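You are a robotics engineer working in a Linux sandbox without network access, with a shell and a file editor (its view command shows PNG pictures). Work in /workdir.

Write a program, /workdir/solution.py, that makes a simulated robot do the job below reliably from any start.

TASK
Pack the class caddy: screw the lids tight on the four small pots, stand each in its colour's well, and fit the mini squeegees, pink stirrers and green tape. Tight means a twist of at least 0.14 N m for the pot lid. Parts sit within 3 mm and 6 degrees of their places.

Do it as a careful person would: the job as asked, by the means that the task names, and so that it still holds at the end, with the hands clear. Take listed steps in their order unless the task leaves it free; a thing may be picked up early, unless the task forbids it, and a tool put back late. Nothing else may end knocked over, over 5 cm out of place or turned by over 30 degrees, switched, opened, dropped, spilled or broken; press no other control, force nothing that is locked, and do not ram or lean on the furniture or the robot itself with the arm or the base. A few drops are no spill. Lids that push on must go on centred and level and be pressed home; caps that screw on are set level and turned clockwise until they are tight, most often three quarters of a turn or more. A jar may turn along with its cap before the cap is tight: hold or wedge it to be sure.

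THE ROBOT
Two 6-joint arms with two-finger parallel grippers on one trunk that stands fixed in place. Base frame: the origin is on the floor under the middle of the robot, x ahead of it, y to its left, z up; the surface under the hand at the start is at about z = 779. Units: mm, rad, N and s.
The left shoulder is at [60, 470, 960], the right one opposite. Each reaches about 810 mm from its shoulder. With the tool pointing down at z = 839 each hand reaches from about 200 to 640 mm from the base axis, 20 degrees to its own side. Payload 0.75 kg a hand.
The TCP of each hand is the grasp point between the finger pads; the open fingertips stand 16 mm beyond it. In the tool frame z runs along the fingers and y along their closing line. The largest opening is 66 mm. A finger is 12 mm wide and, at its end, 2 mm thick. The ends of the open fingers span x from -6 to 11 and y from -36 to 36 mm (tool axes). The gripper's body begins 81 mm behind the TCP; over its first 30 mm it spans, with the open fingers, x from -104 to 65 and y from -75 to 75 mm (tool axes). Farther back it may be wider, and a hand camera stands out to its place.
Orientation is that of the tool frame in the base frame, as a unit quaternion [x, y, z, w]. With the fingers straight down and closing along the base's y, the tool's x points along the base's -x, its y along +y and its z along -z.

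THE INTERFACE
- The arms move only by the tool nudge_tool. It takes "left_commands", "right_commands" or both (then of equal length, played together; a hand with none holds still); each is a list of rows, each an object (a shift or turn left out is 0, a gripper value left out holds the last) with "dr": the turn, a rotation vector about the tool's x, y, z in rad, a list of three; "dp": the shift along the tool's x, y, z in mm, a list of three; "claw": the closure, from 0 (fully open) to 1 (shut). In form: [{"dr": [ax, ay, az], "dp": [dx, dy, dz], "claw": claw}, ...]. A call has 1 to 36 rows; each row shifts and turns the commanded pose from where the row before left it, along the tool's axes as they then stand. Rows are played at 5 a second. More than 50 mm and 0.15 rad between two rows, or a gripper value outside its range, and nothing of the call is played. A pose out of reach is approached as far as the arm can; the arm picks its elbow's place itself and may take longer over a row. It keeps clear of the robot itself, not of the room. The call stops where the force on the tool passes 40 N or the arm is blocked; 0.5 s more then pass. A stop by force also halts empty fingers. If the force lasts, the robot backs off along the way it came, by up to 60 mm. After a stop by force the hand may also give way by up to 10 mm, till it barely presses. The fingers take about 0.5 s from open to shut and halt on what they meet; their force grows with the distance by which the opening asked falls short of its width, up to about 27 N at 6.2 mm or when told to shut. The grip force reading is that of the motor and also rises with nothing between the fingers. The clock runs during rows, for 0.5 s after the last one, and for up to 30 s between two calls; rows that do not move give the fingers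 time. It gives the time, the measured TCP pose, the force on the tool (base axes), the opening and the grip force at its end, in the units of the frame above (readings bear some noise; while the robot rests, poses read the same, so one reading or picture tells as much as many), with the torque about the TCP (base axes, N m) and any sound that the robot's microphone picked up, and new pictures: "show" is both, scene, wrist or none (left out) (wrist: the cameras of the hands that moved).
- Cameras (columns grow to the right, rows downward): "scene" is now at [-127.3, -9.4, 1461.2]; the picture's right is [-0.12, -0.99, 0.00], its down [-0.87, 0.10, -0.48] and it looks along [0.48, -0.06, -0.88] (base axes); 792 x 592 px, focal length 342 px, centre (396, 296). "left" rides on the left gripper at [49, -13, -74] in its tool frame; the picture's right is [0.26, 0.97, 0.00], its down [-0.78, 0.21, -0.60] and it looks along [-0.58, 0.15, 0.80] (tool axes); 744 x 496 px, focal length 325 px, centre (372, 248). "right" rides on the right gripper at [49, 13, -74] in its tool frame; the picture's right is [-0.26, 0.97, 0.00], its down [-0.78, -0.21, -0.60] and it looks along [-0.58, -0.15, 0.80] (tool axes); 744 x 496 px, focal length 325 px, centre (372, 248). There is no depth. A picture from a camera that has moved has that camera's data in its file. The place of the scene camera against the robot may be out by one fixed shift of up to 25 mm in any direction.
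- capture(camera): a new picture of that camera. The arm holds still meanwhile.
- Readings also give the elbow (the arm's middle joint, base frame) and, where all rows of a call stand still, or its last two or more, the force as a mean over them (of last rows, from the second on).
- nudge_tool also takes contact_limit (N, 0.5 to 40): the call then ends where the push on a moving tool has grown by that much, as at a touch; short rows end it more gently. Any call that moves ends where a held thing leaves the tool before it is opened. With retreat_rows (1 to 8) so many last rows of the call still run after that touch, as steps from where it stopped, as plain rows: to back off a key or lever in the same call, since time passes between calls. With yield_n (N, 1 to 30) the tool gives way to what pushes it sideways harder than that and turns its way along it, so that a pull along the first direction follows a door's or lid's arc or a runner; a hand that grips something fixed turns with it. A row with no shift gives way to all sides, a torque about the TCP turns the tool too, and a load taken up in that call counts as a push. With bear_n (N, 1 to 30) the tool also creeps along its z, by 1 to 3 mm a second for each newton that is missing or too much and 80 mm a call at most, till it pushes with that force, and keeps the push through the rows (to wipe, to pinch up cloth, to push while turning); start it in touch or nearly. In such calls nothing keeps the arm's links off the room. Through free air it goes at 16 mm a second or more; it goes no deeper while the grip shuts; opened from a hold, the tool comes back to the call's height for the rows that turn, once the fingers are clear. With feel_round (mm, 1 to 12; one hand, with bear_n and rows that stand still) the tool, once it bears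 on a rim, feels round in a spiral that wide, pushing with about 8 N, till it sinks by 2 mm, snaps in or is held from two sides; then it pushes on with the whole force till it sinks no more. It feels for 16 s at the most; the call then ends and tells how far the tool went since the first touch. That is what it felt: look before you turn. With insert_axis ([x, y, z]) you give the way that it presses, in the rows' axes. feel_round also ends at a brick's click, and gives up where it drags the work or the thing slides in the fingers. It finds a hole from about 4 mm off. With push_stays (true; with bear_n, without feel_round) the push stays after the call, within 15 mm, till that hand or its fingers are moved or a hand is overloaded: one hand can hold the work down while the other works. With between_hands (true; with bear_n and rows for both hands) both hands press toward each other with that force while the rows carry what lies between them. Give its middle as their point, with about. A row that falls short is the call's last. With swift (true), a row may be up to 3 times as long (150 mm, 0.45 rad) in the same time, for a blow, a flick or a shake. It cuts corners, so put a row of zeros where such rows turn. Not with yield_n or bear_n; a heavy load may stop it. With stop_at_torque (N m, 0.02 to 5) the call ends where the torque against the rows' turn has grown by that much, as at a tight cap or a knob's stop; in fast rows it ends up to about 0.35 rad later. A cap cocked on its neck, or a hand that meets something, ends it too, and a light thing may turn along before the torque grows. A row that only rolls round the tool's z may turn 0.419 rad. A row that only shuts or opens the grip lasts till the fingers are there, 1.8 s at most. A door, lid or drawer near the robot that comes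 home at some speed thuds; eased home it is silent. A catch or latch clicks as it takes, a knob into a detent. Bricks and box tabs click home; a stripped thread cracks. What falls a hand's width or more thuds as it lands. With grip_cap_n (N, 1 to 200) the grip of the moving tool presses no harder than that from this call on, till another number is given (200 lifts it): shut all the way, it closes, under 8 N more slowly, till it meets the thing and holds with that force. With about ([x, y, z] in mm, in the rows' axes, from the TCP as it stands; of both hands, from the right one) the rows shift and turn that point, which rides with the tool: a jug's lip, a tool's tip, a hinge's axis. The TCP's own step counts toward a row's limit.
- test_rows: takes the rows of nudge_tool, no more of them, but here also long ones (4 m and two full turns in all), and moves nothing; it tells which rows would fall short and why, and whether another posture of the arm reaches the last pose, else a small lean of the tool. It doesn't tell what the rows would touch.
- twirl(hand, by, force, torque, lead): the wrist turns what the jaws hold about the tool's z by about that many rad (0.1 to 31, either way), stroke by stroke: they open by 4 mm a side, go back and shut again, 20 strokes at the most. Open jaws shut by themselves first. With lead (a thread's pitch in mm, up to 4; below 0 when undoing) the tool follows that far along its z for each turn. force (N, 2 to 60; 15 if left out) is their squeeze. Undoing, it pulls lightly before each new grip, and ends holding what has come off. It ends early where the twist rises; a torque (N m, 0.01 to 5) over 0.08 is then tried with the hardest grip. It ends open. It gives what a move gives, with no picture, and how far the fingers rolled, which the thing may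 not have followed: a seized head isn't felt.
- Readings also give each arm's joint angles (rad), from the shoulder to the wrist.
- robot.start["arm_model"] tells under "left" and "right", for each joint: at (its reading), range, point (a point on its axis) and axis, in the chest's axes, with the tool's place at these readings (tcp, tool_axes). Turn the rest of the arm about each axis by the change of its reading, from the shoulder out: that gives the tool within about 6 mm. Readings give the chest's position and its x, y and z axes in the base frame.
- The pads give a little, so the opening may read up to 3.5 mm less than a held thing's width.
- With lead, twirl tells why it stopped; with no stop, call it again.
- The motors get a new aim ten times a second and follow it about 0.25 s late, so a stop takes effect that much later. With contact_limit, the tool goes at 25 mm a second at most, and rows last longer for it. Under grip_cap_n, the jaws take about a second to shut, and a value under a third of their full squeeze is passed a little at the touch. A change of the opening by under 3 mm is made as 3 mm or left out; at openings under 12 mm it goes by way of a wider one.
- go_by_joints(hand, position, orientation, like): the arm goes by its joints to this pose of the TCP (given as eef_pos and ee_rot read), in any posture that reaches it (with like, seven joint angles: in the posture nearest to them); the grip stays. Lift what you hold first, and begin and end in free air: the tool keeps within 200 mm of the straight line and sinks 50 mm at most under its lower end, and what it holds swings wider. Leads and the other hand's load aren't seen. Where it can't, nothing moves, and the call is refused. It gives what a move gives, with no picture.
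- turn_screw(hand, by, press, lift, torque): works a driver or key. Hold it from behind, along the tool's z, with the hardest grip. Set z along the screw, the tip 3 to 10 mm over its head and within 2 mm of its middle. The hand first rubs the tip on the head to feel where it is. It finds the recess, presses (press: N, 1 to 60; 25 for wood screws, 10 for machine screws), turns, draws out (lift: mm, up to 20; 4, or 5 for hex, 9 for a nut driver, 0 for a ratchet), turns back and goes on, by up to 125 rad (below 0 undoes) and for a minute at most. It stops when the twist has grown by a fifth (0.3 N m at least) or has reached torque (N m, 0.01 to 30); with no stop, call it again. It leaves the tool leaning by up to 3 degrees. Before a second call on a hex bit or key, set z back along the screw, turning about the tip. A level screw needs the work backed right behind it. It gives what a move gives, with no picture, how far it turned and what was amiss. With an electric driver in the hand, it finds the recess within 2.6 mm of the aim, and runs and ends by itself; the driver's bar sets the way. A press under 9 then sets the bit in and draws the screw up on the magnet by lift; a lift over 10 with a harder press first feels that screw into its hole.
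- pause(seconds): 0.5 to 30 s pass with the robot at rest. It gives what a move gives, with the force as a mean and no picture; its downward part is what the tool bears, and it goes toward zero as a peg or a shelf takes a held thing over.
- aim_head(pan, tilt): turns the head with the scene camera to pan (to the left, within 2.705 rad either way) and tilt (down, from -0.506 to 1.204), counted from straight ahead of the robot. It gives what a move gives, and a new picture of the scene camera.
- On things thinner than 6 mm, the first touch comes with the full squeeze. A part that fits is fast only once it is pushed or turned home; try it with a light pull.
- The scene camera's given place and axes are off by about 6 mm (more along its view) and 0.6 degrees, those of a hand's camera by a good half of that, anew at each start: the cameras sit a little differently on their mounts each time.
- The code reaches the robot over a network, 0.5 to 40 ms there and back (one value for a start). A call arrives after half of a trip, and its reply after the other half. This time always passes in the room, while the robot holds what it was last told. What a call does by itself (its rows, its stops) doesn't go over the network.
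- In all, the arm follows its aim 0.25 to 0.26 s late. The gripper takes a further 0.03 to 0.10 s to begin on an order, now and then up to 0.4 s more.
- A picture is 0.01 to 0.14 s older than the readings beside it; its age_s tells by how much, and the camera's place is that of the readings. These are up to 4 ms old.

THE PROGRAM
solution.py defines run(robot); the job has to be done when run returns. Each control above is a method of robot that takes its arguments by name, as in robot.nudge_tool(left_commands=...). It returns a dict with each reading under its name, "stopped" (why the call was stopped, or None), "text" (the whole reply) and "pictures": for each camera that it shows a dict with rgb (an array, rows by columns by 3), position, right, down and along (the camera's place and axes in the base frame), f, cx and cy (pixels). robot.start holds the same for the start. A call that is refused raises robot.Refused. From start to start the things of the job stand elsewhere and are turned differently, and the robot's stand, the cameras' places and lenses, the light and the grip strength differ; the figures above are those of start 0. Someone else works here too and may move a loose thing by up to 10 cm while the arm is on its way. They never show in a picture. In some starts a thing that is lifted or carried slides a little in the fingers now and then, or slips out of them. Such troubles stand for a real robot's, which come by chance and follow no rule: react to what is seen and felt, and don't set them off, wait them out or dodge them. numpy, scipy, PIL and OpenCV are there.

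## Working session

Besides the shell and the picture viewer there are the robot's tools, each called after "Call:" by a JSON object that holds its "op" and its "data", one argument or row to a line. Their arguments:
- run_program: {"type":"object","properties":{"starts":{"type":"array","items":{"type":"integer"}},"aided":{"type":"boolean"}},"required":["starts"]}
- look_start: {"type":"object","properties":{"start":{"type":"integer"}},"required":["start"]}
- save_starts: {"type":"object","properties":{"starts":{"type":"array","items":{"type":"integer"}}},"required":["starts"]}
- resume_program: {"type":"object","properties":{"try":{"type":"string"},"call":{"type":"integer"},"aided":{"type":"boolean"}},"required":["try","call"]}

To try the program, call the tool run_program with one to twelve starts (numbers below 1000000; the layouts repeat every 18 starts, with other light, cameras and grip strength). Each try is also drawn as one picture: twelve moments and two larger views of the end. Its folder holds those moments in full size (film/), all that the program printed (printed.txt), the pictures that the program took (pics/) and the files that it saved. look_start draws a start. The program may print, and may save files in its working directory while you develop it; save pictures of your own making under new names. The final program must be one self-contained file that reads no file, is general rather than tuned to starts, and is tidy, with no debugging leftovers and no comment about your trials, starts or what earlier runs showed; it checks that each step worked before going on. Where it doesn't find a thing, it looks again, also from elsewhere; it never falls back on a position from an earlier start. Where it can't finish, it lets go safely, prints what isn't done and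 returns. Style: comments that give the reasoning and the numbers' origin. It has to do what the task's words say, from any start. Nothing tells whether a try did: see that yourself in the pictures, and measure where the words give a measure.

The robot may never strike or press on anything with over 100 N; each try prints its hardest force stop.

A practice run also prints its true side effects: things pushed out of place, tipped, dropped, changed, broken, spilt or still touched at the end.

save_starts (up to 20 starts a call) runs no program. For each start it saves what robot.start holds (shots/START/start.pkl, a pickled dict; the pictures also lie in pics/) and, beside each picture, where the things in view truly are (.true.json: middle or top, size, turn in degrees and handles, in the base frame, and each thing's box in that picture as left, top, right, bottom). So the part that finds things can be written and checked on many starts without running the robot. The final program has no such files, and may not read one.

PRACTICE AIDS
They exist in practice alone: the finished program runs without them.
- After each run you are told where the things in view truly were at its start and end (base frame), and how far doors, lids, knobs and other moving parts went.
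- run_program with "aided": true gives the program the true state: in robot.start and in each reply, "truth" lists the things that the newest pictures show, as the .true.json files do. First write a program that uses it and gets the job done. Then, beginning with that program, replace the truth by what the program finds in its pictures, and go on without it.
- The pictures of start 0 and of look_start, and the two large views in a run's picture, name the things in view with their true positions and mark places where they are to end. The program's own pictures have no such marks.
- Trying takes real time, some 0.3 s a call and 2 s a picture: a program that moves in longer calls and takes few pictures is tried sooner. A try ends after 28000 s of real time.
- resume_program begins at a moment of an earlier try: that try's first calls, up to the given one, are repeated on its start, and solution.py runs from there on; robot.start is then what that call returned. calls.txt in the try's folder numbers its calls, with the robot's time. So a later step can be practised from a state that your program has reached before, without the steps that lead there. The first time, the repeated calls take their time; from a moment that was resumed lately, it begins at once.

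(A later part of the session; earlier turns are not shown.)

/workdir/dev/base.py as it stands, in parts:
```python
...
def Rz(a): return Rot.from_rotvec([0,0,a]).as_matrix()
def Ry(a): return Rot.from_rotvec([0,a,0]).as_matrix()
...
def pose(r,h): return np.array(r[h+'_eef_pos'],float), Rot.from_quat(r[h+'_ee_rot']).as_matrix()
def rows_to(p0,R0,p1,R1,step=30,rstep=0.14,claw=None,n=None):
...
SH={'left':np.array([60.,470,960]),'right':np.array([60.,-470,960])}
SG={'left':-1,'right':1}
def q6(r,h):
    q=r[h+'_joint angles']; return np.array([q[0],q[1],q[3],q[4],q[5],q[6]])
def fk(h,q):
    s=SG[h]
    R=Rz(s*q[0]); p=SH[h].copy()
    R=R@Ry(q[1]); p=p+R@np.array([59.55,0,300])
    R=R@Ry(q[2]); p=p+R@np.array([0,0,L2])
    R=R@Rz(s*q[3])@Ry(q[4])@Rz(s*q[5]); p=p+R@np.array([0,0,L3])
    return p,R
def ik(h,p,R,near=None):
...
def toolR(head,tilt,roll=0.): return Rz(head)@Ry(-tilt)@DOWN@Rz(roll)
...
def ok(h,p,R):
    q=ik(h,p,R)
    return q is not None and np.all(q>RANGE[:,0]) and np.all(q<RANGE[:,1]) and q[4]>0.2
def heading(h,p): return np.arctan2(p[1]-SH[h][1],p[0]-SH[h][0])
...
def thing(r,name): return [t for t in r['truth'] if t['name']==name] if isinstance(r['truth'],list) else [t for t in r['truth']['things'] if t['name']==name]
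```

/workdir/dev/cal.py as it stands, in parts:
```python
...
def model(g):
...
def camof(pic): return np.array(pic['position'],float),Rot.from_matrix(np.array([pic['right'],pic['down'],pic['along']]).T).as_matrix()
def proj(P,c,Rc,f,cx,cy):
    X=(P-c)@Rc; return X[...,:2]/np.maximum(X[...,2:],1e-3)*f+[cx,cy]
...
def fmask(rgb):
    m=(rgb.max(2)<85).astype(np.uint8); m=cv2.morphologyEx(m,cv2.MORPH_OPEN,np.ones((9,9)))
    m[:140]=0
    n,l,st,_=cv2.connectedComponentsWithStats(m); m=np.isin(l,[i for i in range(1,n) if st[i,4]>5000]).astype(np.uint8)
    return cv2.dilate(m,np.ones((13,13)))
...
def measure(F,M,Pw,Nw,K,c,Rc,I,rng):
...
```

```bash
cd /workdir && cat > /tmp/k.py <<'E'
exec(open('/workdir/dev/cal.py').read())
log=pickle.load(open('/workdir/runs/004_start0/log.pkl','rb'))
V=pickle.load(open('/tmp/V2.pkl','rb'))
def frames(h,q):
    s=SG[h];out=[]
    R=Rz(s*q[0]); p=SH[h].copy(); out.append((p,np.array([0,0,s])))
    out.append((p,R[:,1]));R=R@Ry(q[1]); p=p+R@np.array([59.55,0,300])
    out.append((p,R[:,1]));R=R@Ry(q[2]); p=p+R@np.array([0,0,L2])
    out.append((p,s*R[:,2]));R=R@Rz(s*q[3]);out.append((p,R[:,1]));R=R@Ry(q[4]);out.append((p,s*R[:,2]));R=R@Rz(s*q[5])
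    return out,p+R[:,2]*L3,R
def grav(h,q):
    fr,p,R=frames(h,q)
    ms=[(0.8,(fr[1][0]+fr[2][0])/2,1),(0.7,(fr[2][0]+fr[3][0])/2,2),(0.9,p-R[:,2]*110,5)]
    return np.array([sum(m*9.81*np.cross(c-fr[j][0],[0,0,-1])@fr[j][1]/1000 for m,c,k in ms if k>=j) for j in range(6)])
for h in SH:
    D=[]
    for i,c,Rc in V:
        r=log[i]
        if r['hand']!=h: continue
        pic=r['pictures'][h];c0,R0=camof(pic);p,R=pose(r,h);q=q6(r,h)
        qc=ik(h,*r['cmd'][h])
        D.append((c,Rc,c0,R0,q,p,R,grav(h,q),qc-q,np.sign(q-q6(log[i-1],h))))
    def cols(d,use):
        c,Rc,c0,R0,q,p,R,g,e,sg=d;fr=frames(h,q)[0];C=[];S=[]
        def rot(a,o): return np.r_[np.cross(a,c0-o),a]*np.pi/180
        J=[rot(a,o) for o,a in fr]
        if 'off' in use: C+=J;S+=[2]*6
        if 'tool' in use: C+=[np.r_[R[:,k],0,0,0] for k in range(3)]+[rot(R[:,k],p) for k in range(3)];S+=[3]*3+[2]*3
        if 'base' in use: C+=[np.r_[np.eye(3)[k],0,0,0] for k in range(3)]+[rot(np.eye(3)[k],SH[h]) for k in range(2)];S+=[3]*3+[1]*2
        if 'g' in use: C+=[J[k]*g[k] for k in (1,2,3,4)];S+=[.3,.3,1,1]
        if 'sg' in use: C+=[J[k]*sg[k] for k in range(6)];S+=[.5]*6
        if 'e' in use: C+=[J[k]*e[k]*57 for k in range(6)];S+=[.5]*6
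        if 'lin' in use: C+=[J[k]*(q[k]-[.9,.5,1.3,0,1,0][k]) for k in range(6)];S+=[1]*6
        if 'sin' in use: C+=[J[k]*f(q[k]) for k in range(6) for f in (np.sin,np.cos)];S+=[1]*12
        if 'sin2' in use: C+=[J[k]*f(2*q[k]) for k in range(6) for f in (np.sin,np.cos)];S+=[1]*12
        return np.array(C).T,np.array(S)
    for use in (['off'],['off','tool'],['off','tool','base'],['off','tool','g'],['off','tool','base','g'],['off','tool','base','g','sg'],['off','tool','base','g','e'],['off','tool','base','g','lin'],['off','tool','base','g','sin'],['off','tool','base','g','sin','sin2','sg']):
        A=np.vstack([cols(d,use)[0] for d in D]);S=cols(D[0],use)[1]
        y=np.concatenate([np.r_[d[0]-d[2],Rot.from_matrix(d[1]@d[3].T).as_rotvec()] for d in D])
        w=np.tile([1/.7]*3+[1/0.003]*3,len(D))
        x=np.linalg.lstsq(np.vstack([A*w[:,None],np.diag(1/S)]),np.r_[y*w,0*S],rcond=None)[0]
        res=(y-A@x).reshape(-1,6);res[:,3:]*=57.3
        print(h,use,'rms',res.std(0),'\n     ',x)
E
python3 /tmp/k.py
```

```text
left ['off'] rms [3.2  2.51 1.24 0.67 0.55 0.27] 
      [ 0.43 -0.29 -0.18 -1.85  0.63  3.41]
left ['off', 'tool'] rms [0.76 0.95 0.73 0.12 0.16 0.11] 
      [ 0.37  1.05 -1.21 -1.49  0.81  1.51  2.84  1.2  -8.05 -0.49 -0.93 -1.69]
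left ['off', 'tool', 'base'] rms [0.4  0.4  0.34 0.08 0.12 0.06] 
      [ 0.95  0.62 -0.1  -1.32  0.49  1.89  3.51  0.62 -6.38 -0.48 -0.92 -1.84  7.09  1.2   0.94 -0.07 -0.46]
left ['off', 'tool', 'g'] rms [0.74 0.96 0.53 0.12 0.14 0.08] 
      [ 0.37  1.57 -1.14 -1.49  0.82  1.5   2.95  1.19 -8.55 -0.48 -0.91 -1.68 -0.06 -0.03 -0.65 -0.33]
left ['off', 'tool', 'base', 'g'] rms [0.4  0.4  0.34 0.08 0.12 0.06] 
      [ 0.95  0.51  0.14 -1.31  0.53  1.9   3.5   0.6  -6.48 -0.48 -0.93 -1.83  7.24  1.17  0.72 -0.04 -0.45  0.01 -0.06  0.   -0.14]
left ['off', 'tool', 'base', 'g', 'sg'] rms [0.37 0.42 0.32 0.08 0.12 0.06] 
      [ 0.95  0.6   0.1  -1.31  0.52  1.89  3.53  0.63 -6.49 -0.48 -0.93 -1.84  7.1   1.28  0.88 -0.07 -0.48  0.01 -0.06 -0.06 -0.13 -0.02  0.01  0.03 -0.02  0.02  0.  ]
left ['off', 'tool', 'base', 'g', 'e'] rms [0.36 0.39 0.35 0.08 0.12 0.06] 
      [ 0.96  0.48  0.15 -1.3   0.52  1.89  3.48  0.62 -6.59 -0.48 -0.93 -1.85  7.28  1.28  0.72  0.   -0.42  0.01 -0.07 -0.06 -0.13 -0.12 -0.01 -0.02 -0.   -0.03 -0.02]
left ['off', 'tool', 'base', 'g', 'lin'] rms [0.38 0.41 0.3  0.08 0.12 0.06] 
      [ 0.97  0.35 -0.7  -1.31  0.63  1.91  3.45  0.59 -5.95 -0.48 -0.92 -1.84  6.68  2.03  1.22  0.02 -0.41  0.05  0.08 -0.14 -0.09 -0.02  0.03  0.32 -0.05  0.21 -0.01]
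left ['off', 'tool', 'base', 'g', 'sin'] rms [0.37 0.41 0.31 0.08 0.11 0.06] 
      [ 0.58  0.37 -0.62 -1.27  0.59  1.93  3.47  0.62 -5.97 -0.47 -0.92 -1.87  6.7   1.89  1.25  0.   -0.41  0.04  0.08 -0.2  -0.13  0.28  0.28  0.07  0.02  0.05 -0.32 -0.08 -0.06  0.12 -0.15  0.01 -0.07]
left ['off', 'tool', 'base', 'g', 'sin', 'sin2', 'sg'] rms [0.36 0.42 0.3  0.07 0.11 0.06] 
      [ 0.71  0.46 -0.55 -1.18  0.56  1.92  3.5   0.64 -6.02 -0.47 -0.92 -1.85  6.63  1.82  1.22  0.01 -0.4   0.02  0.08 -0.09 -0.16 -0.01  0.    0.01 -0.01  0.01  0.    0.02  0.2  -0.02  0.08 -0.1  -0.41
 -0.32 -0.16  0.16 -0.07 -0.   -0.04  0.1  -0.08  0.06 -0.08  0.07 -0.06  0.2   0.   -0.03  0.01  0.02 -0.02]
right ['off'] rms [3.42 1.68 1.23 0.4  0.42 0.3 ] 
      [ 2.53  1.35 -1.4  -6.26 -0.67  4.26]
right ['off', 'tool'] rms [1.42 0.83 1.05 0.32 0.36 0.13] 
      [ 2.13  0.23 -0.23 -5.86 -0.69  1.72 -3.73  3.38  5.57  0.33 -0.03  1.88]
right ['off', 'tool', 'base'] rms [0.55 0.72 0.81 0.18 0.17 0.08] 
      [ 0.9  -0.34  0.04 -5.42 -0.6   1.09 -3.54  2.58  4.76 -0.19 -0.1   1.35 -8.35  8.64 -1.6  -0.51 -0.19]
right ['off', 'tool', 'g'] rms [1.42 0.84 1.03 0.3  0.38 0.13] 
      [ 2.13  0.49  0.16 -5.86 -0.73  1.69 -3.69  3.35  5.36  0.34 -0.02  1.9  -0.03 -0.11 -0.28  0.1 ]
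right ['off', 'tool', 'base', 'g'] rms [0.54 0.68 0.84 0.17 0.16 0.08] 
      [ 0.89 -0.7  -0.01 -5.43 -0.52  1.05 -3.54  2.52  3.77 -0.19 -0.09  1.38 -8.61  8.47 -2.29 -1.02  0.2  -0.02 -0.04 -0.8  -0.12]
right ['off', 'tool', 'base', 'g', 'sg'] rms [0.54 0.67 0.8  0.18 0.16 0.08] 
      [ 0.9  -0.79 -0.   -5.42 -0.5   1.06 -3.58  2.57  3.89 -0.19 -0.09  1.38 -8.54  8.3  -2.17 -1.    0.18 -0.   -0.05 -0.81 -0.13 -0.   -0.01  0.04 -0.01  0.04 -0.  ]
right ['off', 'tool', 'base', 'g', 'e'] rms [0.55 0.68 0.78 0.18 0.16 0.07] 
      [ 0.9  -0.7  -0.06 -5.41 -0.52  1.08 -3.54  2.54  3.79 -0.19 -0.09  1.37 -8.48  8.42 -2.25 -1.03  0.18 -0.02 -0.02 -0.79 -0.13 -0.03 -0.02  0.02 -0.07  0.   -0.04]
right ['off', 'tool', 'base', 'g', 'lin'] rms [0.5  0.66 0.74 0.17 0.15 0.09] 
      [ 0.9  -0.48  0.34 -5.44 -0.52  1.04 -3.37  2.56  2.27 -0.19 -0.07  1.39 -8.48  8.74 -3.04 -1.11  0.29 -0.05 -0.13 -0.2  -0.5  -0.31 -0.21 -0.39  0.27 -0.38 -0.08]
right ['off', 'tool', 'base', 'g', 'sin'] rms [0.49 0.65 0.74 0.17 0.15 0.09] 
      [ 0.54 -0.73  0.27 -5.24 -0.2   1.02 -3.37  2.56  2.39 -0.19 -0.08  1.37 -8.48  8.72 -3.   -1.1   0.29 -0.04 -0.06 -0.27 -0.49  0.09  0.46 -0.16  0.23 -0.33  0.28  0.22 -0.21 -0.5   0.16 -0.12  0.05]
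right ['off', 'tool', 'base', 'g', 'sin', 'sin2', 'sg'] rms [0.47 0.61 0.67 0.18 0.15 0.09] 
      [ 0.69 -0.64  0.35 -4.98 -0.28  1.04 -3.34  2.52  2.49 -0.16 -0.07  1.4  -8.35  8.63 -2.91 -1.1   0.29 -0.03 -0.08 -0.62 -0.74  0.01 -0.01  0.04 -0.    0.07  0.03  0.12  0.08 -0.06 -0.09 -0.45  0.56
  0.37 -0.58 -0.07 -0.13 -0.18 -0.03  0.12  0.15  0.05  0.14 -0.08 -0.14 -0.19  0.13  0.08  0.35  0.03  0.05]
```

```bash
cd /workdir && cat > /tmp/ba2.py <<'E'
exec(open('/workdir/dev/cal.py').read())
log=pickle.load(open('/workdir/runs/004_start0/log.pkl','rb'))
V=pickle.load(open('/tmp/V2.pkl','rb'))
G1=dict(wu0=-90,wu1=-30,wu2=30,wu3=90,wv=-28,ro=28,s0=-95,s1=-45,sv=38,sl=37,sw=5.7,t0=68,t1=103,tl=8.5,tw=4.5,L=250,W=125)
Rw=Rz(np.radians(-97));ow=np.array([438,44,803.])
def E(x): return Rot.from_rotvec(np.radians(x)).as_matrix()
CAM={}
for h,s in(('left',-1),('right',1)):
    Rs=[];cs=[]
    for r in log:
        if r['hand']==h and r['tag']=='view':
            p,R=fk(h,q6(r,h));c0,R0=camof(r['pictures'][h]);Rs.append(R.T@R0);cs.append(R.T@(c0-p))
    CAM[h]=(np.mean(cs,0),Rot.from_matrix(Rs).mean().as_matrix());print(CAM[h][0],np.std(cs,0),np.round(CAM[h][1].T,4).tolist())
def model_cam(h,q,x):
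    s=SG[h];X=x[:42].reshape(7,6)
    p=SH[h]+X[0,:3];R=E(X[0,3:])@Rz(s*q[0])
    p=p+R@X[1,:3];R=R@E(X[1,3:])@Ry(q[1])
    p=p+R@(X[2,:3]+[59.55,0,300]);R=R@E(X[2,3:])@Ry(q[2])
    p=p+R@(X[3,:3]+[0,0,200]);R=R@E(X[3,3:])@Rz(s*q[3])
    p=p+R@(X[4,:3]+[0,0,100]);R=R@E(X[4,3:])@Ry(q[4])
    p=p+R@(X[5,:3]+[0,0,105]);R=R@E(X[5,3:])@Rz(s*q[5])
    p=p+R@(X[6,:3]+[0,0,L3-105]);R=R@E(X[6,3:])
    return p+R@CAM[h][0],R@CAM[h][1]
def pr(P,c,Rc,I):
    X=(P-c)@Rc;x=X[:,:2]/X[:,2:];x=x*(1+I[3]*(x**2).sum(1))[:,None];return x*I[0]+I[1:3]
def qbest(r,h):
    # joint angles from the camera's given place, which has more digits
    c0,R0=camof(r['pictures'][h]);R=R0@CAM[h][1].T;p=c0-R@CAM[h][0];q=q6(r,h)
    f=lambda d:np.r_[(fk(h,q+d)[0]-p)/0.1,Rot.from_matrix(fk(h,q+d)[1]@R.T).as_rotvec()/3e-4,d/5e-4]
    return q+least_squares(f,np.zeros(6)).x
for h in SH:
    I0=np.array([325.3,371.5,247.5,0.]);P,N,K=model(G1);Pw=P@Rw.T+ow
    obs=[]
    for i,c,Rc in V:
        if log[i]['hand']!=h: continue
        rgb=log[i]['pictures'][h]['rgb'];F=cv2.GaussianBlur(rgb.astype(np.float32),(0,0),0.6)/120
        obs.append((qbest(log[i],h),)+measure(F,fmask(rgb),Pw,N@Rw.T,K,c,Rc,{'left':[326.4,371.9,250.3],'right':[323,372.4,247.1]}[h],3))
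    for name,sI,sl in (('fixed',[1e-3,1e-3,1e-3,1e-6],1e-3),('f',[10,1e-3,1e-3,1e-6],1e-3),('all',[10,10,10,.1],1e-3),('fixed+links',[1e-3,1e-3,1e-3,1e-6],1),('all+links',[10,10,10,.1],1)):
        S=np.tile([2*sl]*3+[.5*sl]*3,(7,1)).astype(float);S[0]=[8,8,8,1,1,2];S[6]=[5,5,5,2,2,2];S[1,4]=S[2,4]=S[4,4]=S[3,5]=S[5,5]=3
        S=np.r_[S.ravel(),sI]
        def f(z):
            x=z*S
            return np.concatenate([((pr(Pw[gd],*model_cam(h,q,x),I0+x[42:])-e[gd])*n[gd]).sum(1) for q,gd,e,n in obs]+[z*0.5])
        z=least_squares(f,np.zeros(46),loss='soft_l1',max_nfev=15).x
        s=least_squares(f,z,loss='cauchy',f_scale=0.5,max_nfev=15);x=s.x*S
        print(h,name,'med',np.median(np.abs(s.fun)).round(3),'cost',round(s.cost),np.round(I0+x[42:],3).tolist());print(x[:42].reshape(7,6).ravel())
E
time python3 /tmp/ba2.py
cat > /tmp/f.py <<'E'
import pickle,numpy as np,cv2
out=[]
for h in('left','right'):
    T=[]
    for s in range(6):
        st=pickle.load(open(f'/workdir/shots/{s}/start.pkl','rb'))
        im=st['pictures'][h]['rgb'][130:270,220:520].copy()
        for x in range(0,300,50): im[:,x]=[0,255,0]
        for y in range(0,140,20): im[y]=[0,255,0]
        T.append(cv2.resize(im,None,fx=2,fy=2))
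    out.append(np.vstack(T))
cv2.imwrite('/tmp/ov.png',np.hstack(out)[...,::-1])
E
python3 /tmp/f.py
```

```text
[ 49.29 -13.2  -74.51] [0.73 0.89 0.37] [[0.2571, 0.9664, -0.0002], [-0.7755, 0.2062, -0.5967], [-0.5766, 0.1536, 0.8024]]
[ 48.91  12.88 -73.46] [0.31 0.32 0.23] [[-0.2571, 0.9664, -0.001], [-0.7749, -0.2068, -0.5972], [-0.5774, -0.1528, 0.8021]]
left fixed med 0.248 cost 467 [325.3, 371.5, 247.5, -0.0]
[ 5.77  1.57  1.16  0.19 -0.13 -0.86  0.   -0.   -0.   -0.   -0.11 -0.    0.   -0.    0.   -0.    0.13  0.    0.   -0.    0.    0.   -0.    1.3   0.   -0.    0.    0.    0.44 -0.    0.   -0.   -0.
  0.   -0.   -2.79  3.09  1.02 -2.86 -0.25 -0.46 -0.77]
left f med 0.249 cost 466 [325.629, 371.5, 247.5, -0.0]
[ 5.76  1.58  1.1   0.18 -0.14 -0.86  0.   -0.   -0.   -0.   -0.1  -0.    0.   -0.    0.   -0.    0.12  0.    0.   -0.    0.    0.   -0.    1.3   0.   -0.    0.    0.    0.44 -0.    0.   -0.   -0.
  0.   -0.   -2.8   3.19  1.   -3.03 -0.24 -0.45 -0.76]
left all med 0.246 cost 465 [325.431, 371.223, 247.545, -0.001]
[ 5.73  1.5   1.19  0.21 -0.14 -0.86  0.   -0.   -0.   -0.   -0.12  0.    0.   -0.    0.   -0.    0.13  0.    0.   -0.    0.    0.   -0.    1.3   0.   -0.    0.    0.    0.44  0.    0.   -0.   -0.
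  0.   -0.   -2.78  3.08  0.94 -2.85 -0.21 -0.48 -0.76]
left fixed+links med 0.242 cost 453 [325.3, 371.5, 247.5, -0.0]
[ 5.64  2.    2.08  0.18 -0.13 -0.97  0.91  0.09  0.13 -0.03 -0.1  -0.05 -0.06  0.09 -0.14 -0.05  0.22  0.09  0.38  0.08 -0.08 -0.08 -0.07  1.27  0.04  0.09 -0.09  0.04  0.42  0.03  0.09  0.1  -0.32
 -0.03  0.   -2.81  3.1   1.   -2.36 -0.25 -0.45 -0.77]
left all+links med 0.239 cost 450 [325.244, 371.2, 247.406, -0.001]
[ 5.56  1.93  2.21  0.19 -0.14 -0.99  0.9   0.16  0.13 -0.03 -0.1  -0.05 -0.07  0.16 -0.19 -0.06  0.23  0.1   0.44  0.15 -0.07 -0.1  -0.09  1.27  0.03  0.08 -0.07  0.05  0.42  0.03  0.02  0.08 -0.3
 -0.03  0.01 -2.8   3.03  0.93 -2.15 -0.21 -0.46 -0.77]
right fixed med 0.275 cost 546 [325.3, 371.5, 247.5, 0.0]
[-6.89  7.33  0.6   0.01 -0.72  1.07 -0.    0.    0.    0.    0.67 -0.   -0.    0.   -0.   -0.   -0.01  0.    0.    0.    0.    0.   -0.   -5.3   0.    0.    0.   -0.   -0.64  0.    0.    0.11  0.
 -0.   -0.    1.98 -3.08  3.23  3.33  0.13  0.05  0.68]
right f med 0.273 cost 544 [325.449, 371.5, 247.5, 0.0]
[-6.84  7.28  0.47  0.   -0.7   1.07 -0.    0.   -0.   -0.    0.65  0.   -0.    0.   -0.   -0.   -0.03 -0.    0.    0.    0.    0.   -0.   -5.31  0.   -0.    0.    0.   -0.63 -0.    0.    0.24 -0.
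 -0.   -0.    1.97 -3.04  3.24  3.21  0.12  0.05  0.68]
right all med 0.259 cost 532 [325.769, 372.302, 249.089, -0.0]
[-6.93  7.29  0.13  0.02 -0.73  1.07 -0.    0.    0.    0.    0.66  0.   -0.    0.   -0.    0.   -0.04  0.    0.    0.    0.    0.    0.   -5.3  -0.    0.08  0.    0.   -0.62  0.   -0.    0.08 -0.
 -0.    0.    1.93 -3.2   3.38  2.38  0.07 -0.19  0.67]
right fixed+links med 0.258 cost 519 [325.3, 371.5, 247.5, 0.0]
[-6.82  7.69  0.82 -0.11 -0.68  0.95 -1.7   0.15  0.06  0.04  0.61  0.05  0.05  0.16 -0.01 -0.03 -0.1   0.05  0.44  0.16  0.43  0.04 -0.1  -5.35 -0.4  -0.03  0.44  0.01 -0.54 -0.04  0.05 -0.03  0.37
 -0.1  -0.02  1.97 -3.24  3.24  3.09  0.11  0.12  0.69]
right all+links med 0.254 cost 510 [325.829, 372.296, 248.729, 0.001]
[-6.57  7.38 -0.   -0.07 -0.69  0.98 -2.01  0.25  0.01  0.01  0.62  0.05  0.13  0.25  0.37 -0.02 -0.14  0.02  0.28  0.26  0.46  0.02 -0.07 -5.33 -0.38 -0.06  0.47  0.01 -0.53 -0.04 -0.04 -0.06  0.3
 -0.11 -0.01  1.94 -3.24  3.46  2.24  0.06 -0.07  0.67]
real	0m36.249s
user	0m57.665s
sys	0m0.228s
```

View /tmp/ov.png

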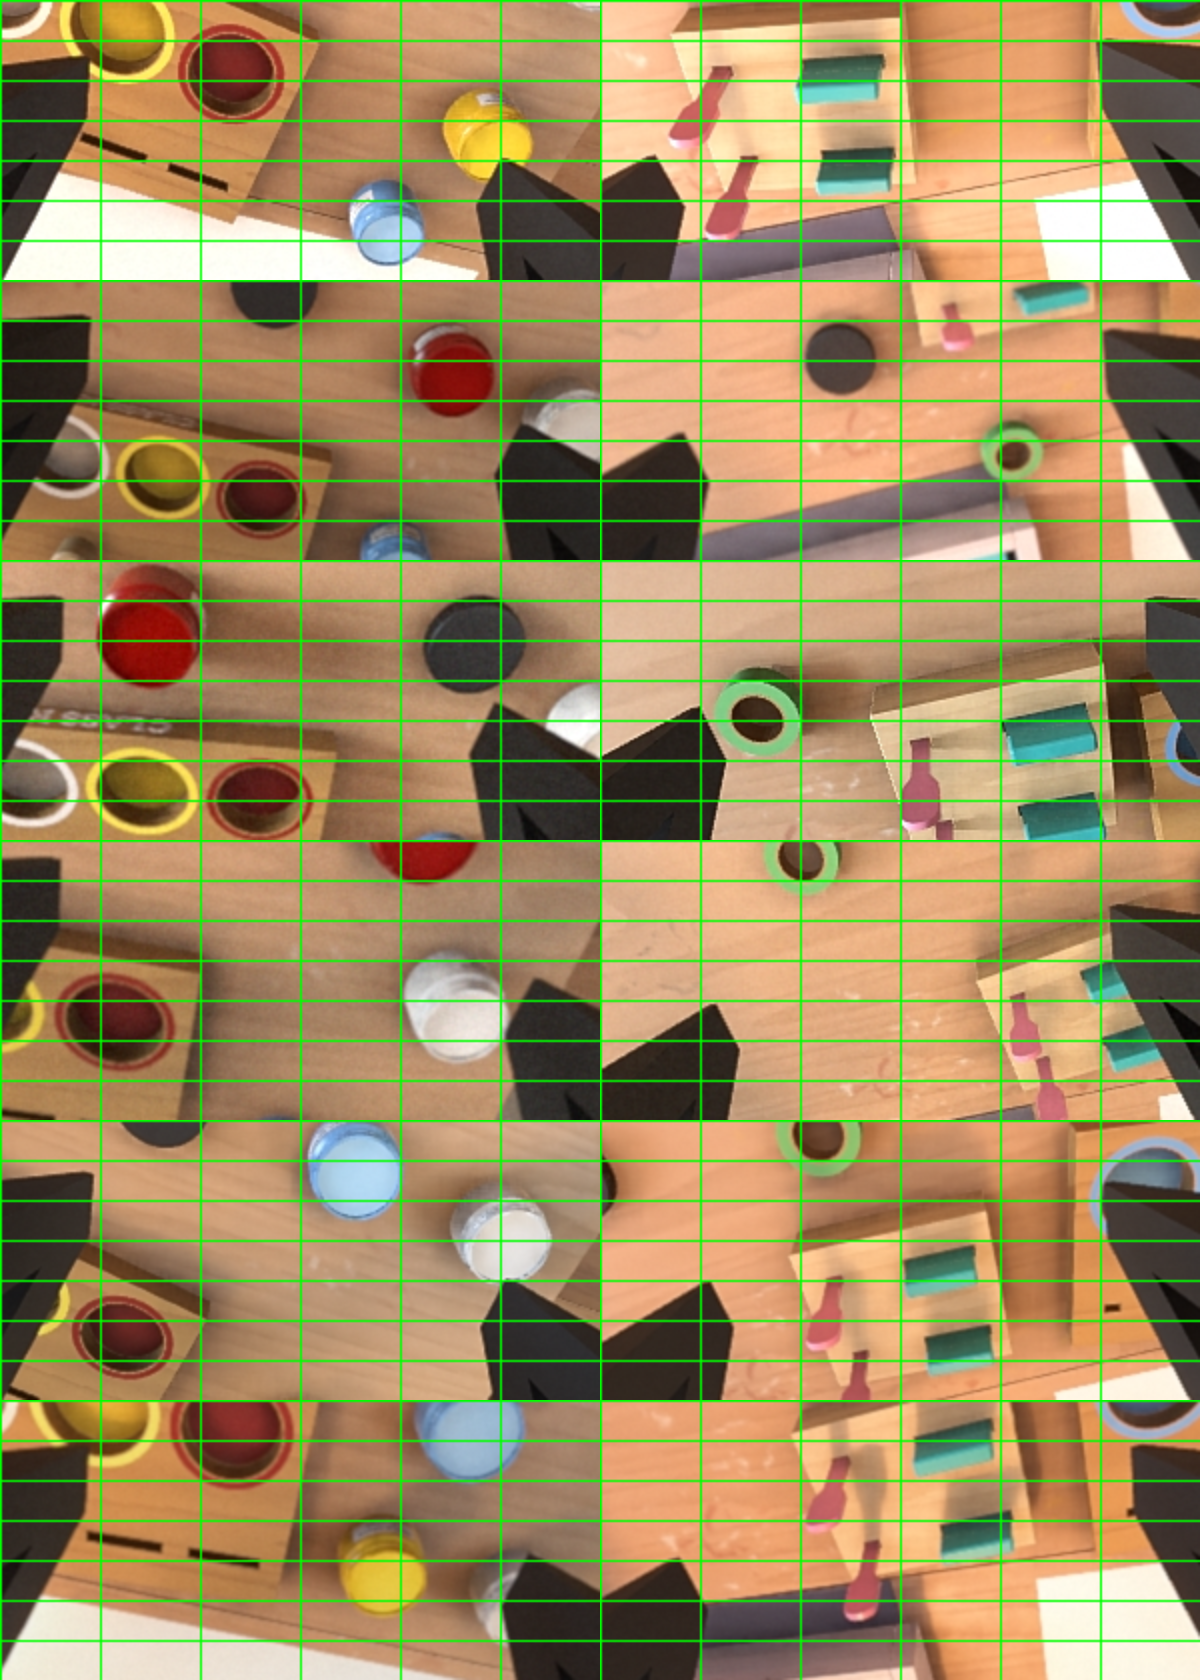

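```bash
cd /workdir && cat > /tmp/re.py <<'E'
exec(open('/workdir/dev/base.py').read())
import json
def mint(h,p,hd,lim=595):
    for a in range(0,90):
        R=toolR(hd,np.radians(a))
        if np.linalg.norm(p-R[:,2]*L3-SH[h])<=lim: return a
    return 99
for s in range(18):
    t=json.load(open(f'shots/{s}/pics/000_scene.true.json'))['things']
    c=[x for x in t if x['name']=='class caddy'][0];yw=np.radians(c['yaw']);W=lambda u,v,z:np.r_[c['centre'][:2],0]+Rz(yw)@[u,v,z]
    o=f'{s:2d} '
    for nm,u,z in(('sq',-95,850),('sq',-45,850),('st',68,875),('st',103,875)):
        p=W(u,38,z);o+=f"{nm} L{mint('left',p,yw+np.pi/2):2d}/{mint('left',p,yw):2d} R{mint('right',p,yw+np.pi/2):2d}/{mint('right',p,yw+np.pi):2d} | "
    for nm,u,v,z in(('r',-90,-28,835),('y',-30,-28,835),('w',30,-28,835),('b',90,-28,835),('peg',15,38,835)):
        p=W(u,v,z);o+=f"{nm} {mint('left',p,heading('left',p)):2d},{mint('right',p,heading('right',p)):2d} "
    o+='| pots '+' '.join(f"{mint('left',np.array(x['centre']),heading('left',x['centre']))}" for x in t if 'paste' in x['name'])
    o+=' lids '+' '.join(f"{mint('left',np.array(x['centre']),heading('left',x['centre']))},{mint('right',np.array(x['centre']),heading('right',x['centre']))}" for x in t if 'lid' in x['name'] or 'tape' in x['name'])
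    print(o)
E
python3 /tmp/re.py
```

```text
Traceback (most recent call last):
  File "/tmp/re.py", line 1, in <module>
    exec(open('/workdir/dev/base.py').read())
  File "<string>", line 1, in <module>
  File "/tmp/re.py", line 1, in <module>
    exec(open('/workdir/dev/base.py').read())
  File "<string>", line 2, in <module>
AttributeError: module 're' has no attribute 'compile' (consider renaming '/tmp/re.py' since it has the same name as the standard library module named 're' and prevents importing that standard library module)
```

```bash
cd /workdir && mv /tmp/re.py /tmp/reach_.py && rm -rf /tmp/__pycache__ && python3 /tmp/reach_.py
```

```text
 0 sq L 0/ 0 R99/59 | sq L 0/ 0 R99/38 | st L25/26 R 9/ 7 | st L38/36 R 0/ 0 | r  0,35 y  0,18 w  0, 3 b  7, 0 peg  6,16 | pots 0 0 0 0 lids 41,0 0,3 0,0 0,41 4,0
 1 sq L15/15 R39/33 | sq L34/30 R19/18 | st L99/99 R 0/ 0 | st L99/99 R 0/ 0 | r  0,10 y 12, 0 w 26, 0 b 43, 0 peg 35, 0 | pots 0 0 0 0 lids 99,0 0,0 28,0 99,0 99,0
 2 sq L12/15 R99/99 | sq L27/29 R99/99 | st L99/99 R33/61 | st L99/99 R25/47 | r  0,43 y  8,28 w 21,16 b 36, 6 peg 31,35 | pots 0 0 0 0 lids 99,0 0,5 0,51 2,0 49,0
 3 sq L48/58 R38/39 | sq L99/99 R21/24 | st L99/99 R 0/ 0 | st L99/99 R 0/ 0 | r 18,10 y 31, 0 w 48, 0 b 99, 0 peg 64, 4 | pots 0 4 0 16 lids 99,0 0,0 18,0 37,0 99,0
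 4 sq L39/99 R99/56 | sq L55/99 R48/36 | st L99/99 R 5/ 5 | st L99/99 R 0/ 0 | r 15,25 y 26,10 w 38, 0 b 55, 0 peg 55,13 | pots 53 3 0 0 lids 99,0 0,0 14,0 23,0 99,0
 5 sq L 0/ 0 R99/58 | sq L 0/ 0 R50/38 | st L35/23 R 6/ 7 | st L68/33 R 0/ 0 | r  0,26 y  0,11 w  0, 0 b 12, 0 peg  5,14 | pots 0 0 0 0 lids 38,0 0,12 0,0 0,0 10,0
 6 sq L 9/12 R99/99 | sq L21/26 R99/99 | st L99/74 R41/99 | st L99/99 R31/56 | r  0,51 y  4,35 w 17,22 b 31,10 peg 27,41 | pots 0 0 0 0 lids 25,0 9,0 0,13 8,0 66,0
 7 sq L27/31 R99/99 | sq L48/48 R56/99 | st L99/99 R22/41 | st L99/99 R16/31 | r  7,31 y 19,19 w 34, 8 b 52, 0 peg 45,26 | pots 0 0 0 0 lids 99,0 0,0 20,0 53,0 99,0
 8 sq L38/47 R99/99 | sq L69/99 R99/99 | st L99/99 R37/99 | st L99/99 R30/99 | r 13,42 y 26,29 w 41,19 b 64,10 peg 54,39 | pots 0 17 0 0 lids 99,11 0,99 0,4 99,0 37,0
 9 sq L15/25 R99/99 | sq L26/40 R99/99 | st L99/99 R39/50 | st L99/99 R28/38 | r  0,52 y  8,34 w 19,20 b 33, 8 peg 31,38 | pots 0 0 0 1 lids 99,0 0,19 5,0 99,0 45,0
10 sq L 7/10 R99/99 | sq L18/24 R99/99 | st L69/67 R37/47 | st L99/99 R26/36 | r  0,49 y  2,32 w 14,19 b 27, 6 peg 25,36 | pots 0 0 0 0 lids 0,27 0,6 0,99 0,0 44,0
11 sq L25/27 R60/58 | sq L45/43 R34/38 | st L99/99 R 5/ 8 | st L99/99 R 0/ 0 | r  5,19 y 18, 6 w 32, 0 b 50, 0 peg 42,12 | pots 0 0 3 0 lids 99,0 0,64 0,0 17,0 99,0
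12 sq L56/32 R17/24 | sq L99/50 R 6/10 | st L99/99 R 0/ 0 | st L99/99 R 0/ 0 | r 16, 0 y 31, 0 w 51, 0 b 99, 0 peg 60, 0 | pots 0 10 0 0 lids 99,0 11,0 0,0 34,0 99,0
13 sq L14/16 R99/48 | sq L28/31 R35/31 | st L99/99 R 1/ 1 | st L99/99 R 0/ 0 | r  0,19 y  9, 6 w 23, 0 b 38, 0 peg 32, 9 | pots 0 0 0 0 lids 99,0 0,99 99,0 8,0 99,0
14 sq L 7/ 9 R99/48 | sq L18/23 R48/31 | st L73/66 R 0/ 0 | st L99/99 R 0/ 0 | r  0,24 y  2, 9 w 14, 0 b 28, 0 peg 25,10 | pots 0 0 0 0 lids 99,0 0,5 0,33 53,0 0,0
15 sq L18/25 R99/99 | sq L32/40 R99/69 | st L99/99 R20/26 | st L99/99 R12/16 | r  0,34 y 11,20 w 24, 7 b 39, 0 peg 35,24 | pots 0 0 0 3 lids 99,0 0,0 37,0 11,0 99,0
16 sq L 0/ 0 R99/99 | sq L 0/ 0 R99/99 | st L32/24 R34/45 | st L54/35 R24/34 | r  0,47 y  0,30 w  0,17 b 11, 5 peg  5,35 | pots 0 0 0 0 lids 99,0 0,99 0,0 10,0 30,0
17 sq L10/15 R99/99 | sq L21/29 R99/99 | st L77/99 R27/30 | st L99/99 R17/21 | r  0,42 y  4,26 w 16,12 b 29, 0 peg 27,29 | pots 0 0 0 2 lids 99,0 0,32 0,99 2,0 0,10
```

```bash
cd /workdir && cat > dev/kin.py <<'E'
CAMP={'left':np.array([49.,-13,-74]),'right':np.array([49.,13,-74])}
CAMR={h:Rot.from_matrix(np.array([[0.2571*s,0.9664,0],[-0.7752,0.2063*s,-0.597],[-0.577,0.1535*s,0.8022]]).T).as_matrix() for h,s in(('left',1),('right',-1))}
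def EX(v): return Rot.from_rotvec(v).as_matrix()
# x: base shift(3), base tilt(2), joint offsets(6), cam shift(3), cam rot(3)
def true_tool(h,q,x):
    p,R=fk(h,q+x[5:11]);B=EX([x[3],x[4],0])
    return SH[h]+x[:3]+B@(p-SH[h]),B@R
def true_cam(h,q,x):
    p,R=true_tool(h,q,x);return p+R@(CAMP[h]+x[11:14]),R@EX(x[14:17])@CAMR[h]
def true_ik(h,p,R,x):
    B=EX([x[3],x[4],0]);q=ik(h,SH[h]+B.T@(p-SH[h]-x[:3]),B.T@R)
    return None if q is None else q-x[5:11]
def qread(r,h):
    q=q6(r,h);p,R=pose(r,h);p0,R0=fk(h,q)
    J=np.array([np.r_[(fk(h,q+d)[0]-p0),Rot.from_matrix(fk(h,q+d)[1]@R0.T).as_rotvec()]/1e-5 for d in np.eye(6)*1e-5]).T
    w=np.array([10,10,10,1500,1500,1500.]);y=np.r_[p-p0,Rot.from_matrix(R@R0.T).as_rotvec()]
    return q+np.linalg.lstsq(np.vstack([J*w[:,None],np.eye(6)*3000]),np.r_[y*w,np.zeros(6)],rcond=None)[0]
E
cat > /tmp/ba3.py <<'E'
exec(open('/workdir/dev/cal.py').read());exec(open('/workdir/dev/kin.py').read())
log=pickle.load(open('/workdir/runs/004_start0/log.pkl','rb'))
V=pickle.load(open('/tmp/V2.pkl','rb'))
G1=dict(wu0=-90,wu1=-30,wu2=30,wu3=90,wv=-28,ro=28,s0=-95,s1=-45,sv=38,sl=37,sw=5.7,t0=68,t1=103,tl=8.5,tw=4.5,L=250,W=125)
Rw=Rz(np.radians(-97));ow=np.array([438,44,803.])
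I0=np.array([325.3,371.5,247.5]);P,N,K=model(G1);Pw=P@Rw.T+ow
obs=[]
for i,c,Rc in V:
    h=log[i]['hand']
    rgb=log[i]['pictures'][h]['rgb'];F=cv2.GaussianBlur(rgb.astype(np.float32),(0,0),0.6)/120
    obs.append((h,qread(log[i],h))+measure(F,fmask(rgb),Pw,N@Rw.T,K,c,Rc,{'left':[326.4,371.9,250.3],'right':[323,372.4,247.1]}[h],3))
S=np.r_[8,8,8,.01,.01,[.05]*6,2,2,2,[.005]*3]
def f(z):
    X={'left':z[:17]*S,'right':z[17:]*S}
    return np.concatenate([((proj(Pw[gd],*true_cam(h,q,X[h]),*I0)-e[gd])*n[gd]).sum(1) for h,q,gd,e,n in obs]+[z*1.0])
z=least_squares(f,np.zeros(34),loss='soft_l1',max_nfev=15).x
s=least_squares(f,z,loss='cauchy',f_scale=0.5,max_nfev=25)
print(np.median(np.abs(s.fun)))
X={'left':s.x[:17]*S,'right':s.x[17:]*S}
for h in X: print(h,X[h][:3],np.degrees(X[h][3:11]),X[h][11:14],np.degrees(X[h][14:]))
open('/workdir/dev/x0.py','w').write('X0={'+','.join(f"'{h}':np.array({np.round(X[h],5).tolist()})" for h in X)+'}\n')
E
python3 /tmp/ba3.py
cat > dev/servo.py <<'E'
class Arm:
    def __init__(s,bot,h,x):
        s.b=bot;s.h=h;s.x=x;s.cmd=pose(bot.r,h);s.q=qread(bot.r,h);s.qc=s.q.copy()
        s.E=np.array([[-.003,-.022,-.008,-.006,-.006,-.006],[.003,.008,.008,.006,.006,.006]])
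    def tool(s): return true_tool(s.h,s.q,s.x)
    def send(s,qs,extra=(),**k):
        rows=[];p,R=s.cmd
        for q in qs:
            p1,R1=fk(s.h,q);rows+=rows_to(p,R,p1,R1,step=45,rstep=0.145);p,R=p1,R1
        rows+=list(extra)
        while rows:
            kk=dict(k)
            if len(rows)>36: kk.pop('show',None)
            s.b.call('nudge_tool',s.h,**{s.h+'_commands':rows[:36]},**kk);rows=rows[36:]
            if s.b.r['stopped']: break
        if len(qs): s.cmd=(p,R);s.qc=qs[-1]
        if s.b.r['stopped']: print('STOP',s.b.r['stopped']);s.resync()
    def resync(s): s.cmd=pose(s.b.r,s.h);s.qc=s.q.copy()
    def line(s,p,R,step=25,rstep=0.12,**k):
        p=np.array(p,float);p0,R0=s.tool();rv=Rot.from_matrix(R0.T@R).as_rotvec()
        n=max(1,int(np.ceil(max(np.linalg.norm(p-p0)/step,np.linalg.norm(rv)/rstep))))
        qs=[true_ik(s.h,p0+(p-p0)*t,R0@EX(rv*t),s.x) for t in np.arange(1,n+1)/n]
        if any(q is None for q in qs): raise RuntimeError('reach %s'%p)
        s.path(qs,**k)
    def joint(s,p,R,**k):
        q=true_ik(s.h,np.array(p,float),R,s.x);n=int(np.ceil(np.abs((q-s.q)/[.06,.06,.1,.12,.12,.14]).max()))
        s.path([s.q+(q-s.q)*t for t in np.arange(1,n+1)/n],**k)
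    def path(s,qs,**k):
        prev=s.q.copy();off=s.qc-s.q;out=[];dr=np.zeros(6)
        for q in qs:
            d=q-prev;m=np.abs(d)>0.0005;dr=np.where(m,np.sign(d),dr)
            off=np.where(m,np.where(d>0,s.E[1],s.E[0]),off);prev=np.where(m,q,prev);out.append(prev+off)
        q0=s.q.copy();s.send(out,extra=[{}],**k)
        if s.b.r['stopped']: return
        for j in range(6):
            if dr[j]!=0 and (len(qs)>1 or (s.q[j]-q0[j])*dr[j]>-0.001): s.E[int(dr[j]>0),j]=s.qc[j]-s.q[j]
    def servo(s,p,R,tol=0.5,n=6,v=False):
        p=np.array(p,float)
        for i in range(n+1):
            p0,R0=s.tool();e=p0-p;a=Rot.from_matrix(R0@R.T).as_rotvec()
            if v: print('   servo',i,e,np.degrees(a),'E',np.round(s.E*1000).astype(int).tolist())
            if i==n or (np.linalg.norm(e)<tol and np.linalg.norm(a)<0.008): return e
            s.path([true_ik(s.h,p,R,s.x)])
    def grip(s,w,**k):
        s.send([],extra=[{'claw':float(np.clip(1-w/66,0,1))},{}],**k);return s.b.r[s.h+'_width']
    def pic(s,tag='pic'):
        s.b.call('capture',s.h,tag=tag,camera=s.h)
class Bot2:
    def __init__(s,robot,X):
        s.robot=robot;s.r=robot.start;s.log=[];s.arm={h:Arm(s,h,X[h]) for h in SH}
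    def call(s,name,h,tag='',**k):
        r=getattr(s.robot,name)(**k)
        if 'left_eef_pos' in r:
            s.r=r
            for a in s.arm.values(): a.q=qread(r,a.h)
        d={**s.r,**r};d['pictures']=r.get('pictures',{});d.update(hand=h,tag=tag,name=name,args=k,qc={a.h:a.qc for a in s.arm.values()});s.log.append(d);return r
    def save(s): pickle.dump(s.log,open('log.pkl','wb'))
    def th(s,name): return thing(s.r,name)
E
cat > dev/mk.sh <<'E'
cd /workdir; cat dev/base.py dev/kin.py dev/x0.py dev/servo.py $1 > solution.py
cat >> solution.py <<'F'
def run(robot):
    b=Bot2(robot,X0)
    try: main(b)
    finally: b.save()
F
E
cat > /tmp/e1.py <<'E'
def main(b):
    L,R=b.arm['left'],b.arm['right']
    for a,y in((L,400),(R,-400)): a.joint([330,y,1050],toolR(heading(a.h,[330,y]),0))
    r=b.call('capture','scene',camera='scene');print(r.keys(),r['text'])
    def view(a,look,hd,tilt,roll,dist,tag,off=0.):
        T=toolR(hd,tilt,roll);d=T@np.array([-0.58+off,0.15*-SG[a.h],0.8]);d/=np.linalg.norm(d)
        p=np.array(look)-d*dist-T@CAMP[a.h]
        a.joint(p,T);a.pic(tag);print(tag,p,a.tool()[0]-p)
    # fingers over the paper
    for a,p in((L,[520,200,870]),(R,[500,-80,900])):
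        T=toolR(0.0 if a is L else 0.7,0.0)
        a.joint(np.array(p)+[0,0,60],T);a.line(p,T);a.servo(p,T,v=True)
        for w in(66,50,36,20,8,0,66):
            print(w,a.grip(w));a.pic('finger')
        if a is L: a.joint([330,400,1050],toolR(heading('left',[330,400]),0))
    R.line([450,-200,1000],toolR(0.6,0))
    for hd,tilt,dist in((0,0,200),(0,0.5,190),(0.7,0.4,190),(1.4,0.3,200),(2.2,0,210),(-0.8,0.1,200),(-1.5,0,210),(0,0.8,180)):
        view(R,[421,-221,820],hd,tilt,0,dist,'block',0.2)
    R.joint([330,-300,1000],toolR(0.6,0))
    for hd,tilt,dist in((0.8,0,130),(1.6,0.2,140),(2.4,0,130)):
        view(R,[266,-225,790],hd,tilt,0,dist,'tape',0.2)
    for hd,tilt,dist in((0.8,0,130),(1.6,0.3,140),(1.2,0.6,150)):
        view(R,[279,-95,790],hd,tilt,0,dist,'lid',0.2)
    R.joint([330,-400,1050],toolR(heading('right',[330,-400]),0))
    for P,hs in(([415,285,800],(-1.2,-0.3,0.4)),([489,253,800],(-1.2,-0.3)),([312,288,800],(-1.5,-0.7)),([280,167,800],(-1.6,-1.))):
        for hd,tilt in zip(hs,(0.,0.45,0.2)):
            view(L,P,hd,tilt,0,150,'pot',0.2)
    # look at each other's hands
    L.joint([400,160,1020],toolR(-1.2,0.9))
    for roll in(0,-0.8,-1.6,0.8,1.6):
        R.joint([430,-70,1000],toolR(0.8,0.1,roll));L.pic('hand')
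    b.call('capture','scene',camera='scene')
E
bash dev/mk.sh /tmp/e1.py
```

```text
0.27056791314241535
left [5.6  1.93 1.91] [ 0.32 -0.02  0.91 -0.3   0.24 -1.28  0.45  3.56] [ 3.57  0.63 -2.31] [-0.25 -0.49 -0.01]
right [-7.47  7.4  -0.07] [-0.07 -0.64  1.04  0.54 -0.02 -5.25 -0.63  2.57] [-3.63  3.12  3.51] [ 0.07  0.08 -0.  ]
```

Call:
{"op": "run_program", "data": {
  "starts": [0],
  "aided": true
}}

```text
start 0: the program crashed; ended at 30 s after 26 calls; force stops 0; side effects: none; picture: runs/005_start0/film.png
truly, at the start (base frame, mm): class caddy middle [438.0, 44.0, 800.0], turned -97.0 degrees; red paste pot middle [280.0, 167.0, 797.0], turned 171.0 degrees; yellow paste pot middle [415.0, 285.0, 797.0], turned -96.0 degrees; white paste pot middle [312.0, 288.0, 797.0], turned -155.0 degrees; blue paste pot middle [489.0, 253.0, 797.0], turned -1.0 degrees; mini squeegee middle [400.0, -193.0, 810.0], turned -100.0 degrees; paddle stirrer middle [390.0, -249.0, 826.0], turned -100.0 degrees; mini squeegee middle [449.0, -202.0, 810.0], turned -100.0 degrees; paddle stirrer middle [439.0, -258.0, 826.0], turned -100.0 degrees; green tape roll middle [266.0, -225.0, 786.0], turned -122.0 degrees; pot lid middle [281.0, 90.0, 785.0], turned -164.0 degrees; pot lid middle [219.0, -5.0, 785.0], turned -126.0 degrees; pot lid middle [235.0, 234.0, 785.0], turned 173.0 degrees; pot lid middle [279.0, -95.0, 785.0], turned -61.0 degrees; drying block middle [421.0, -221.0, 793.0], turned -100.0 degrees; backing sheet middle [672.0, 110.0, 779.0], its own corners [[522.0, 340.0, 779.0], [522.0, -120.0, 779.0], [822.0, -120.0, 779.0], [822.0, 340.0, 779.0]], 100% lying open
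truly, at the end (base frame, mm): class caddy middle [438.0, 44.0, 800.0], turned -97.0 degrees; red paste pot middle [280.0, 167.0, 797.0], turned 171.0 degrees; yellow paste pot middle [415.0, 285.0, 797.0], turned -96.0 degrees; white paste pot middle [312.0, 288.0, 797.0], turned -155.0 degrees; blue paste pot middle [489.0, 253.0, 797.0], turned -1.0 degrees; mini squeegee middle [400.0, -193.0, 810.0], turned -100.0 degrees; paddle stirrer middle [390.0, -249.0, 826.0], turned -100.0 degrees; mini squeegee middle [449.0, -202.0, 810.0], turned -100.0 degrees; paddle stirrer middle [439.0, -258.0, 826.0], turned -100.0 degrees; green tape roll middle [266.0, -225.0, 786.0], turned -122.0 degrees; pot lid middle [281.0, 90.0, 785.0], turned -164.0 degrees; pot lid middle [219.0, -5.0, 785.0], turned -126.0 degrees; pot lid middle [235.0, 234.0, 785.0], turned 173.0 degrees; pot lid middle [279.0, -95.0, 785.0], turned -61.0 degrees; drying block middle [421.0, -221.0, 793.0], turned -100.0 degrees
dict_keys(['stopped', 'text', 'taken', 'truth', 'pictures']) taken
   servo 0 [ 3.68 -2.5   4.46] [-0.33 -0.28 -0.03] E [[4, -8, 1, -11, -22, 3], [5, -3, 30, -10, 6, 9]]
   servo 1 [-1.7   1.15 -7.76] [ 0.42  0.36 -0.01] E [[4, -16, 1, -8, -11, 3], [5, -3, 18, -10, 6, 8]]
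   servo 2 [-2.64  1.59 -4.98] [ 0.67  0.74 -0.04] E [[3, -22, -3, -8, -11, 1], [5, -3, 18, -6, 0, 8]]
   servo 3 [ 0.43 -1.61 -1.37] [-0.09  0.12 -0.02] E [[1, -29, 5, -8, -13, 1], [5, -3, 18, -9, 0, 8]]
   servo 4 [-0.21 -1.04 -1.17] [-0.24 -0.16 -0.01] E [[0, -29, 5, -10, -4, 1], [5, -3, 12, -9, 0, 8]]
   servo 5 [-1.38  0.87 -0.6 ] [ 0.35  0.2  -0.11] E [[-1, -29, 1, -7, -4, 1], [5, -2, 12, -9, -3, 8]]
   servo 6 [-0.52  0.28  1.42] [ 0.29  0.12 -0.11] E [[-2, -29, 5, -7, -4, 1], [5, -2, 12, -6, -3, 8]]
66 66.0
50 50.1
36 36.0
20 20.1
8 8.1
0 0.0
66 65.7
Traceback (most recent call last):
  File "solution.py", line 178, in run
    try: main(b)
         ~~~~^^^
  File "solution.py", line 155, in main
    a.joint(np.array(p)+[0,0,60],T);a.line(p,T);a.servo(p,T,v=True)
    ~~~~~~~^^^^^^^^^^^^^^^^^^^^^^^^
  File "solution.py", line 111, in joint
    q=true_ik(s.h,np.array(p,float),R,s.x);n=int(np.ceil(np.abs((q-s.q)/[.06,.06,.1,.12,.12,.14]).max()))
                                                                 ~^~~~
TypeError: unsupported operand type(s) for -: 'NoneType' and 'float'
```

```bash
cd /workdir && python3 - <<'E'
s=open('/tmp/e1.py').read()
s=s.replace("(R,[500,-80,900])","(R,[470,-110,900])")
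s=s.replace("        a.joint(p,T);a.pic(tag)","        if not ok(a.h,p,T) or true_ik(a.h,p,T,a.x) is None or abs(ik(a.h,p,T)[5])>2.9: print('skip',tag,p);return\n        a.joint(p,T);a.pic(tag)")
open('/tmp/e1.py','w').write(s)
E
bash dev/mk.sh /tmp/e1.py
```

```text
(no output)
```

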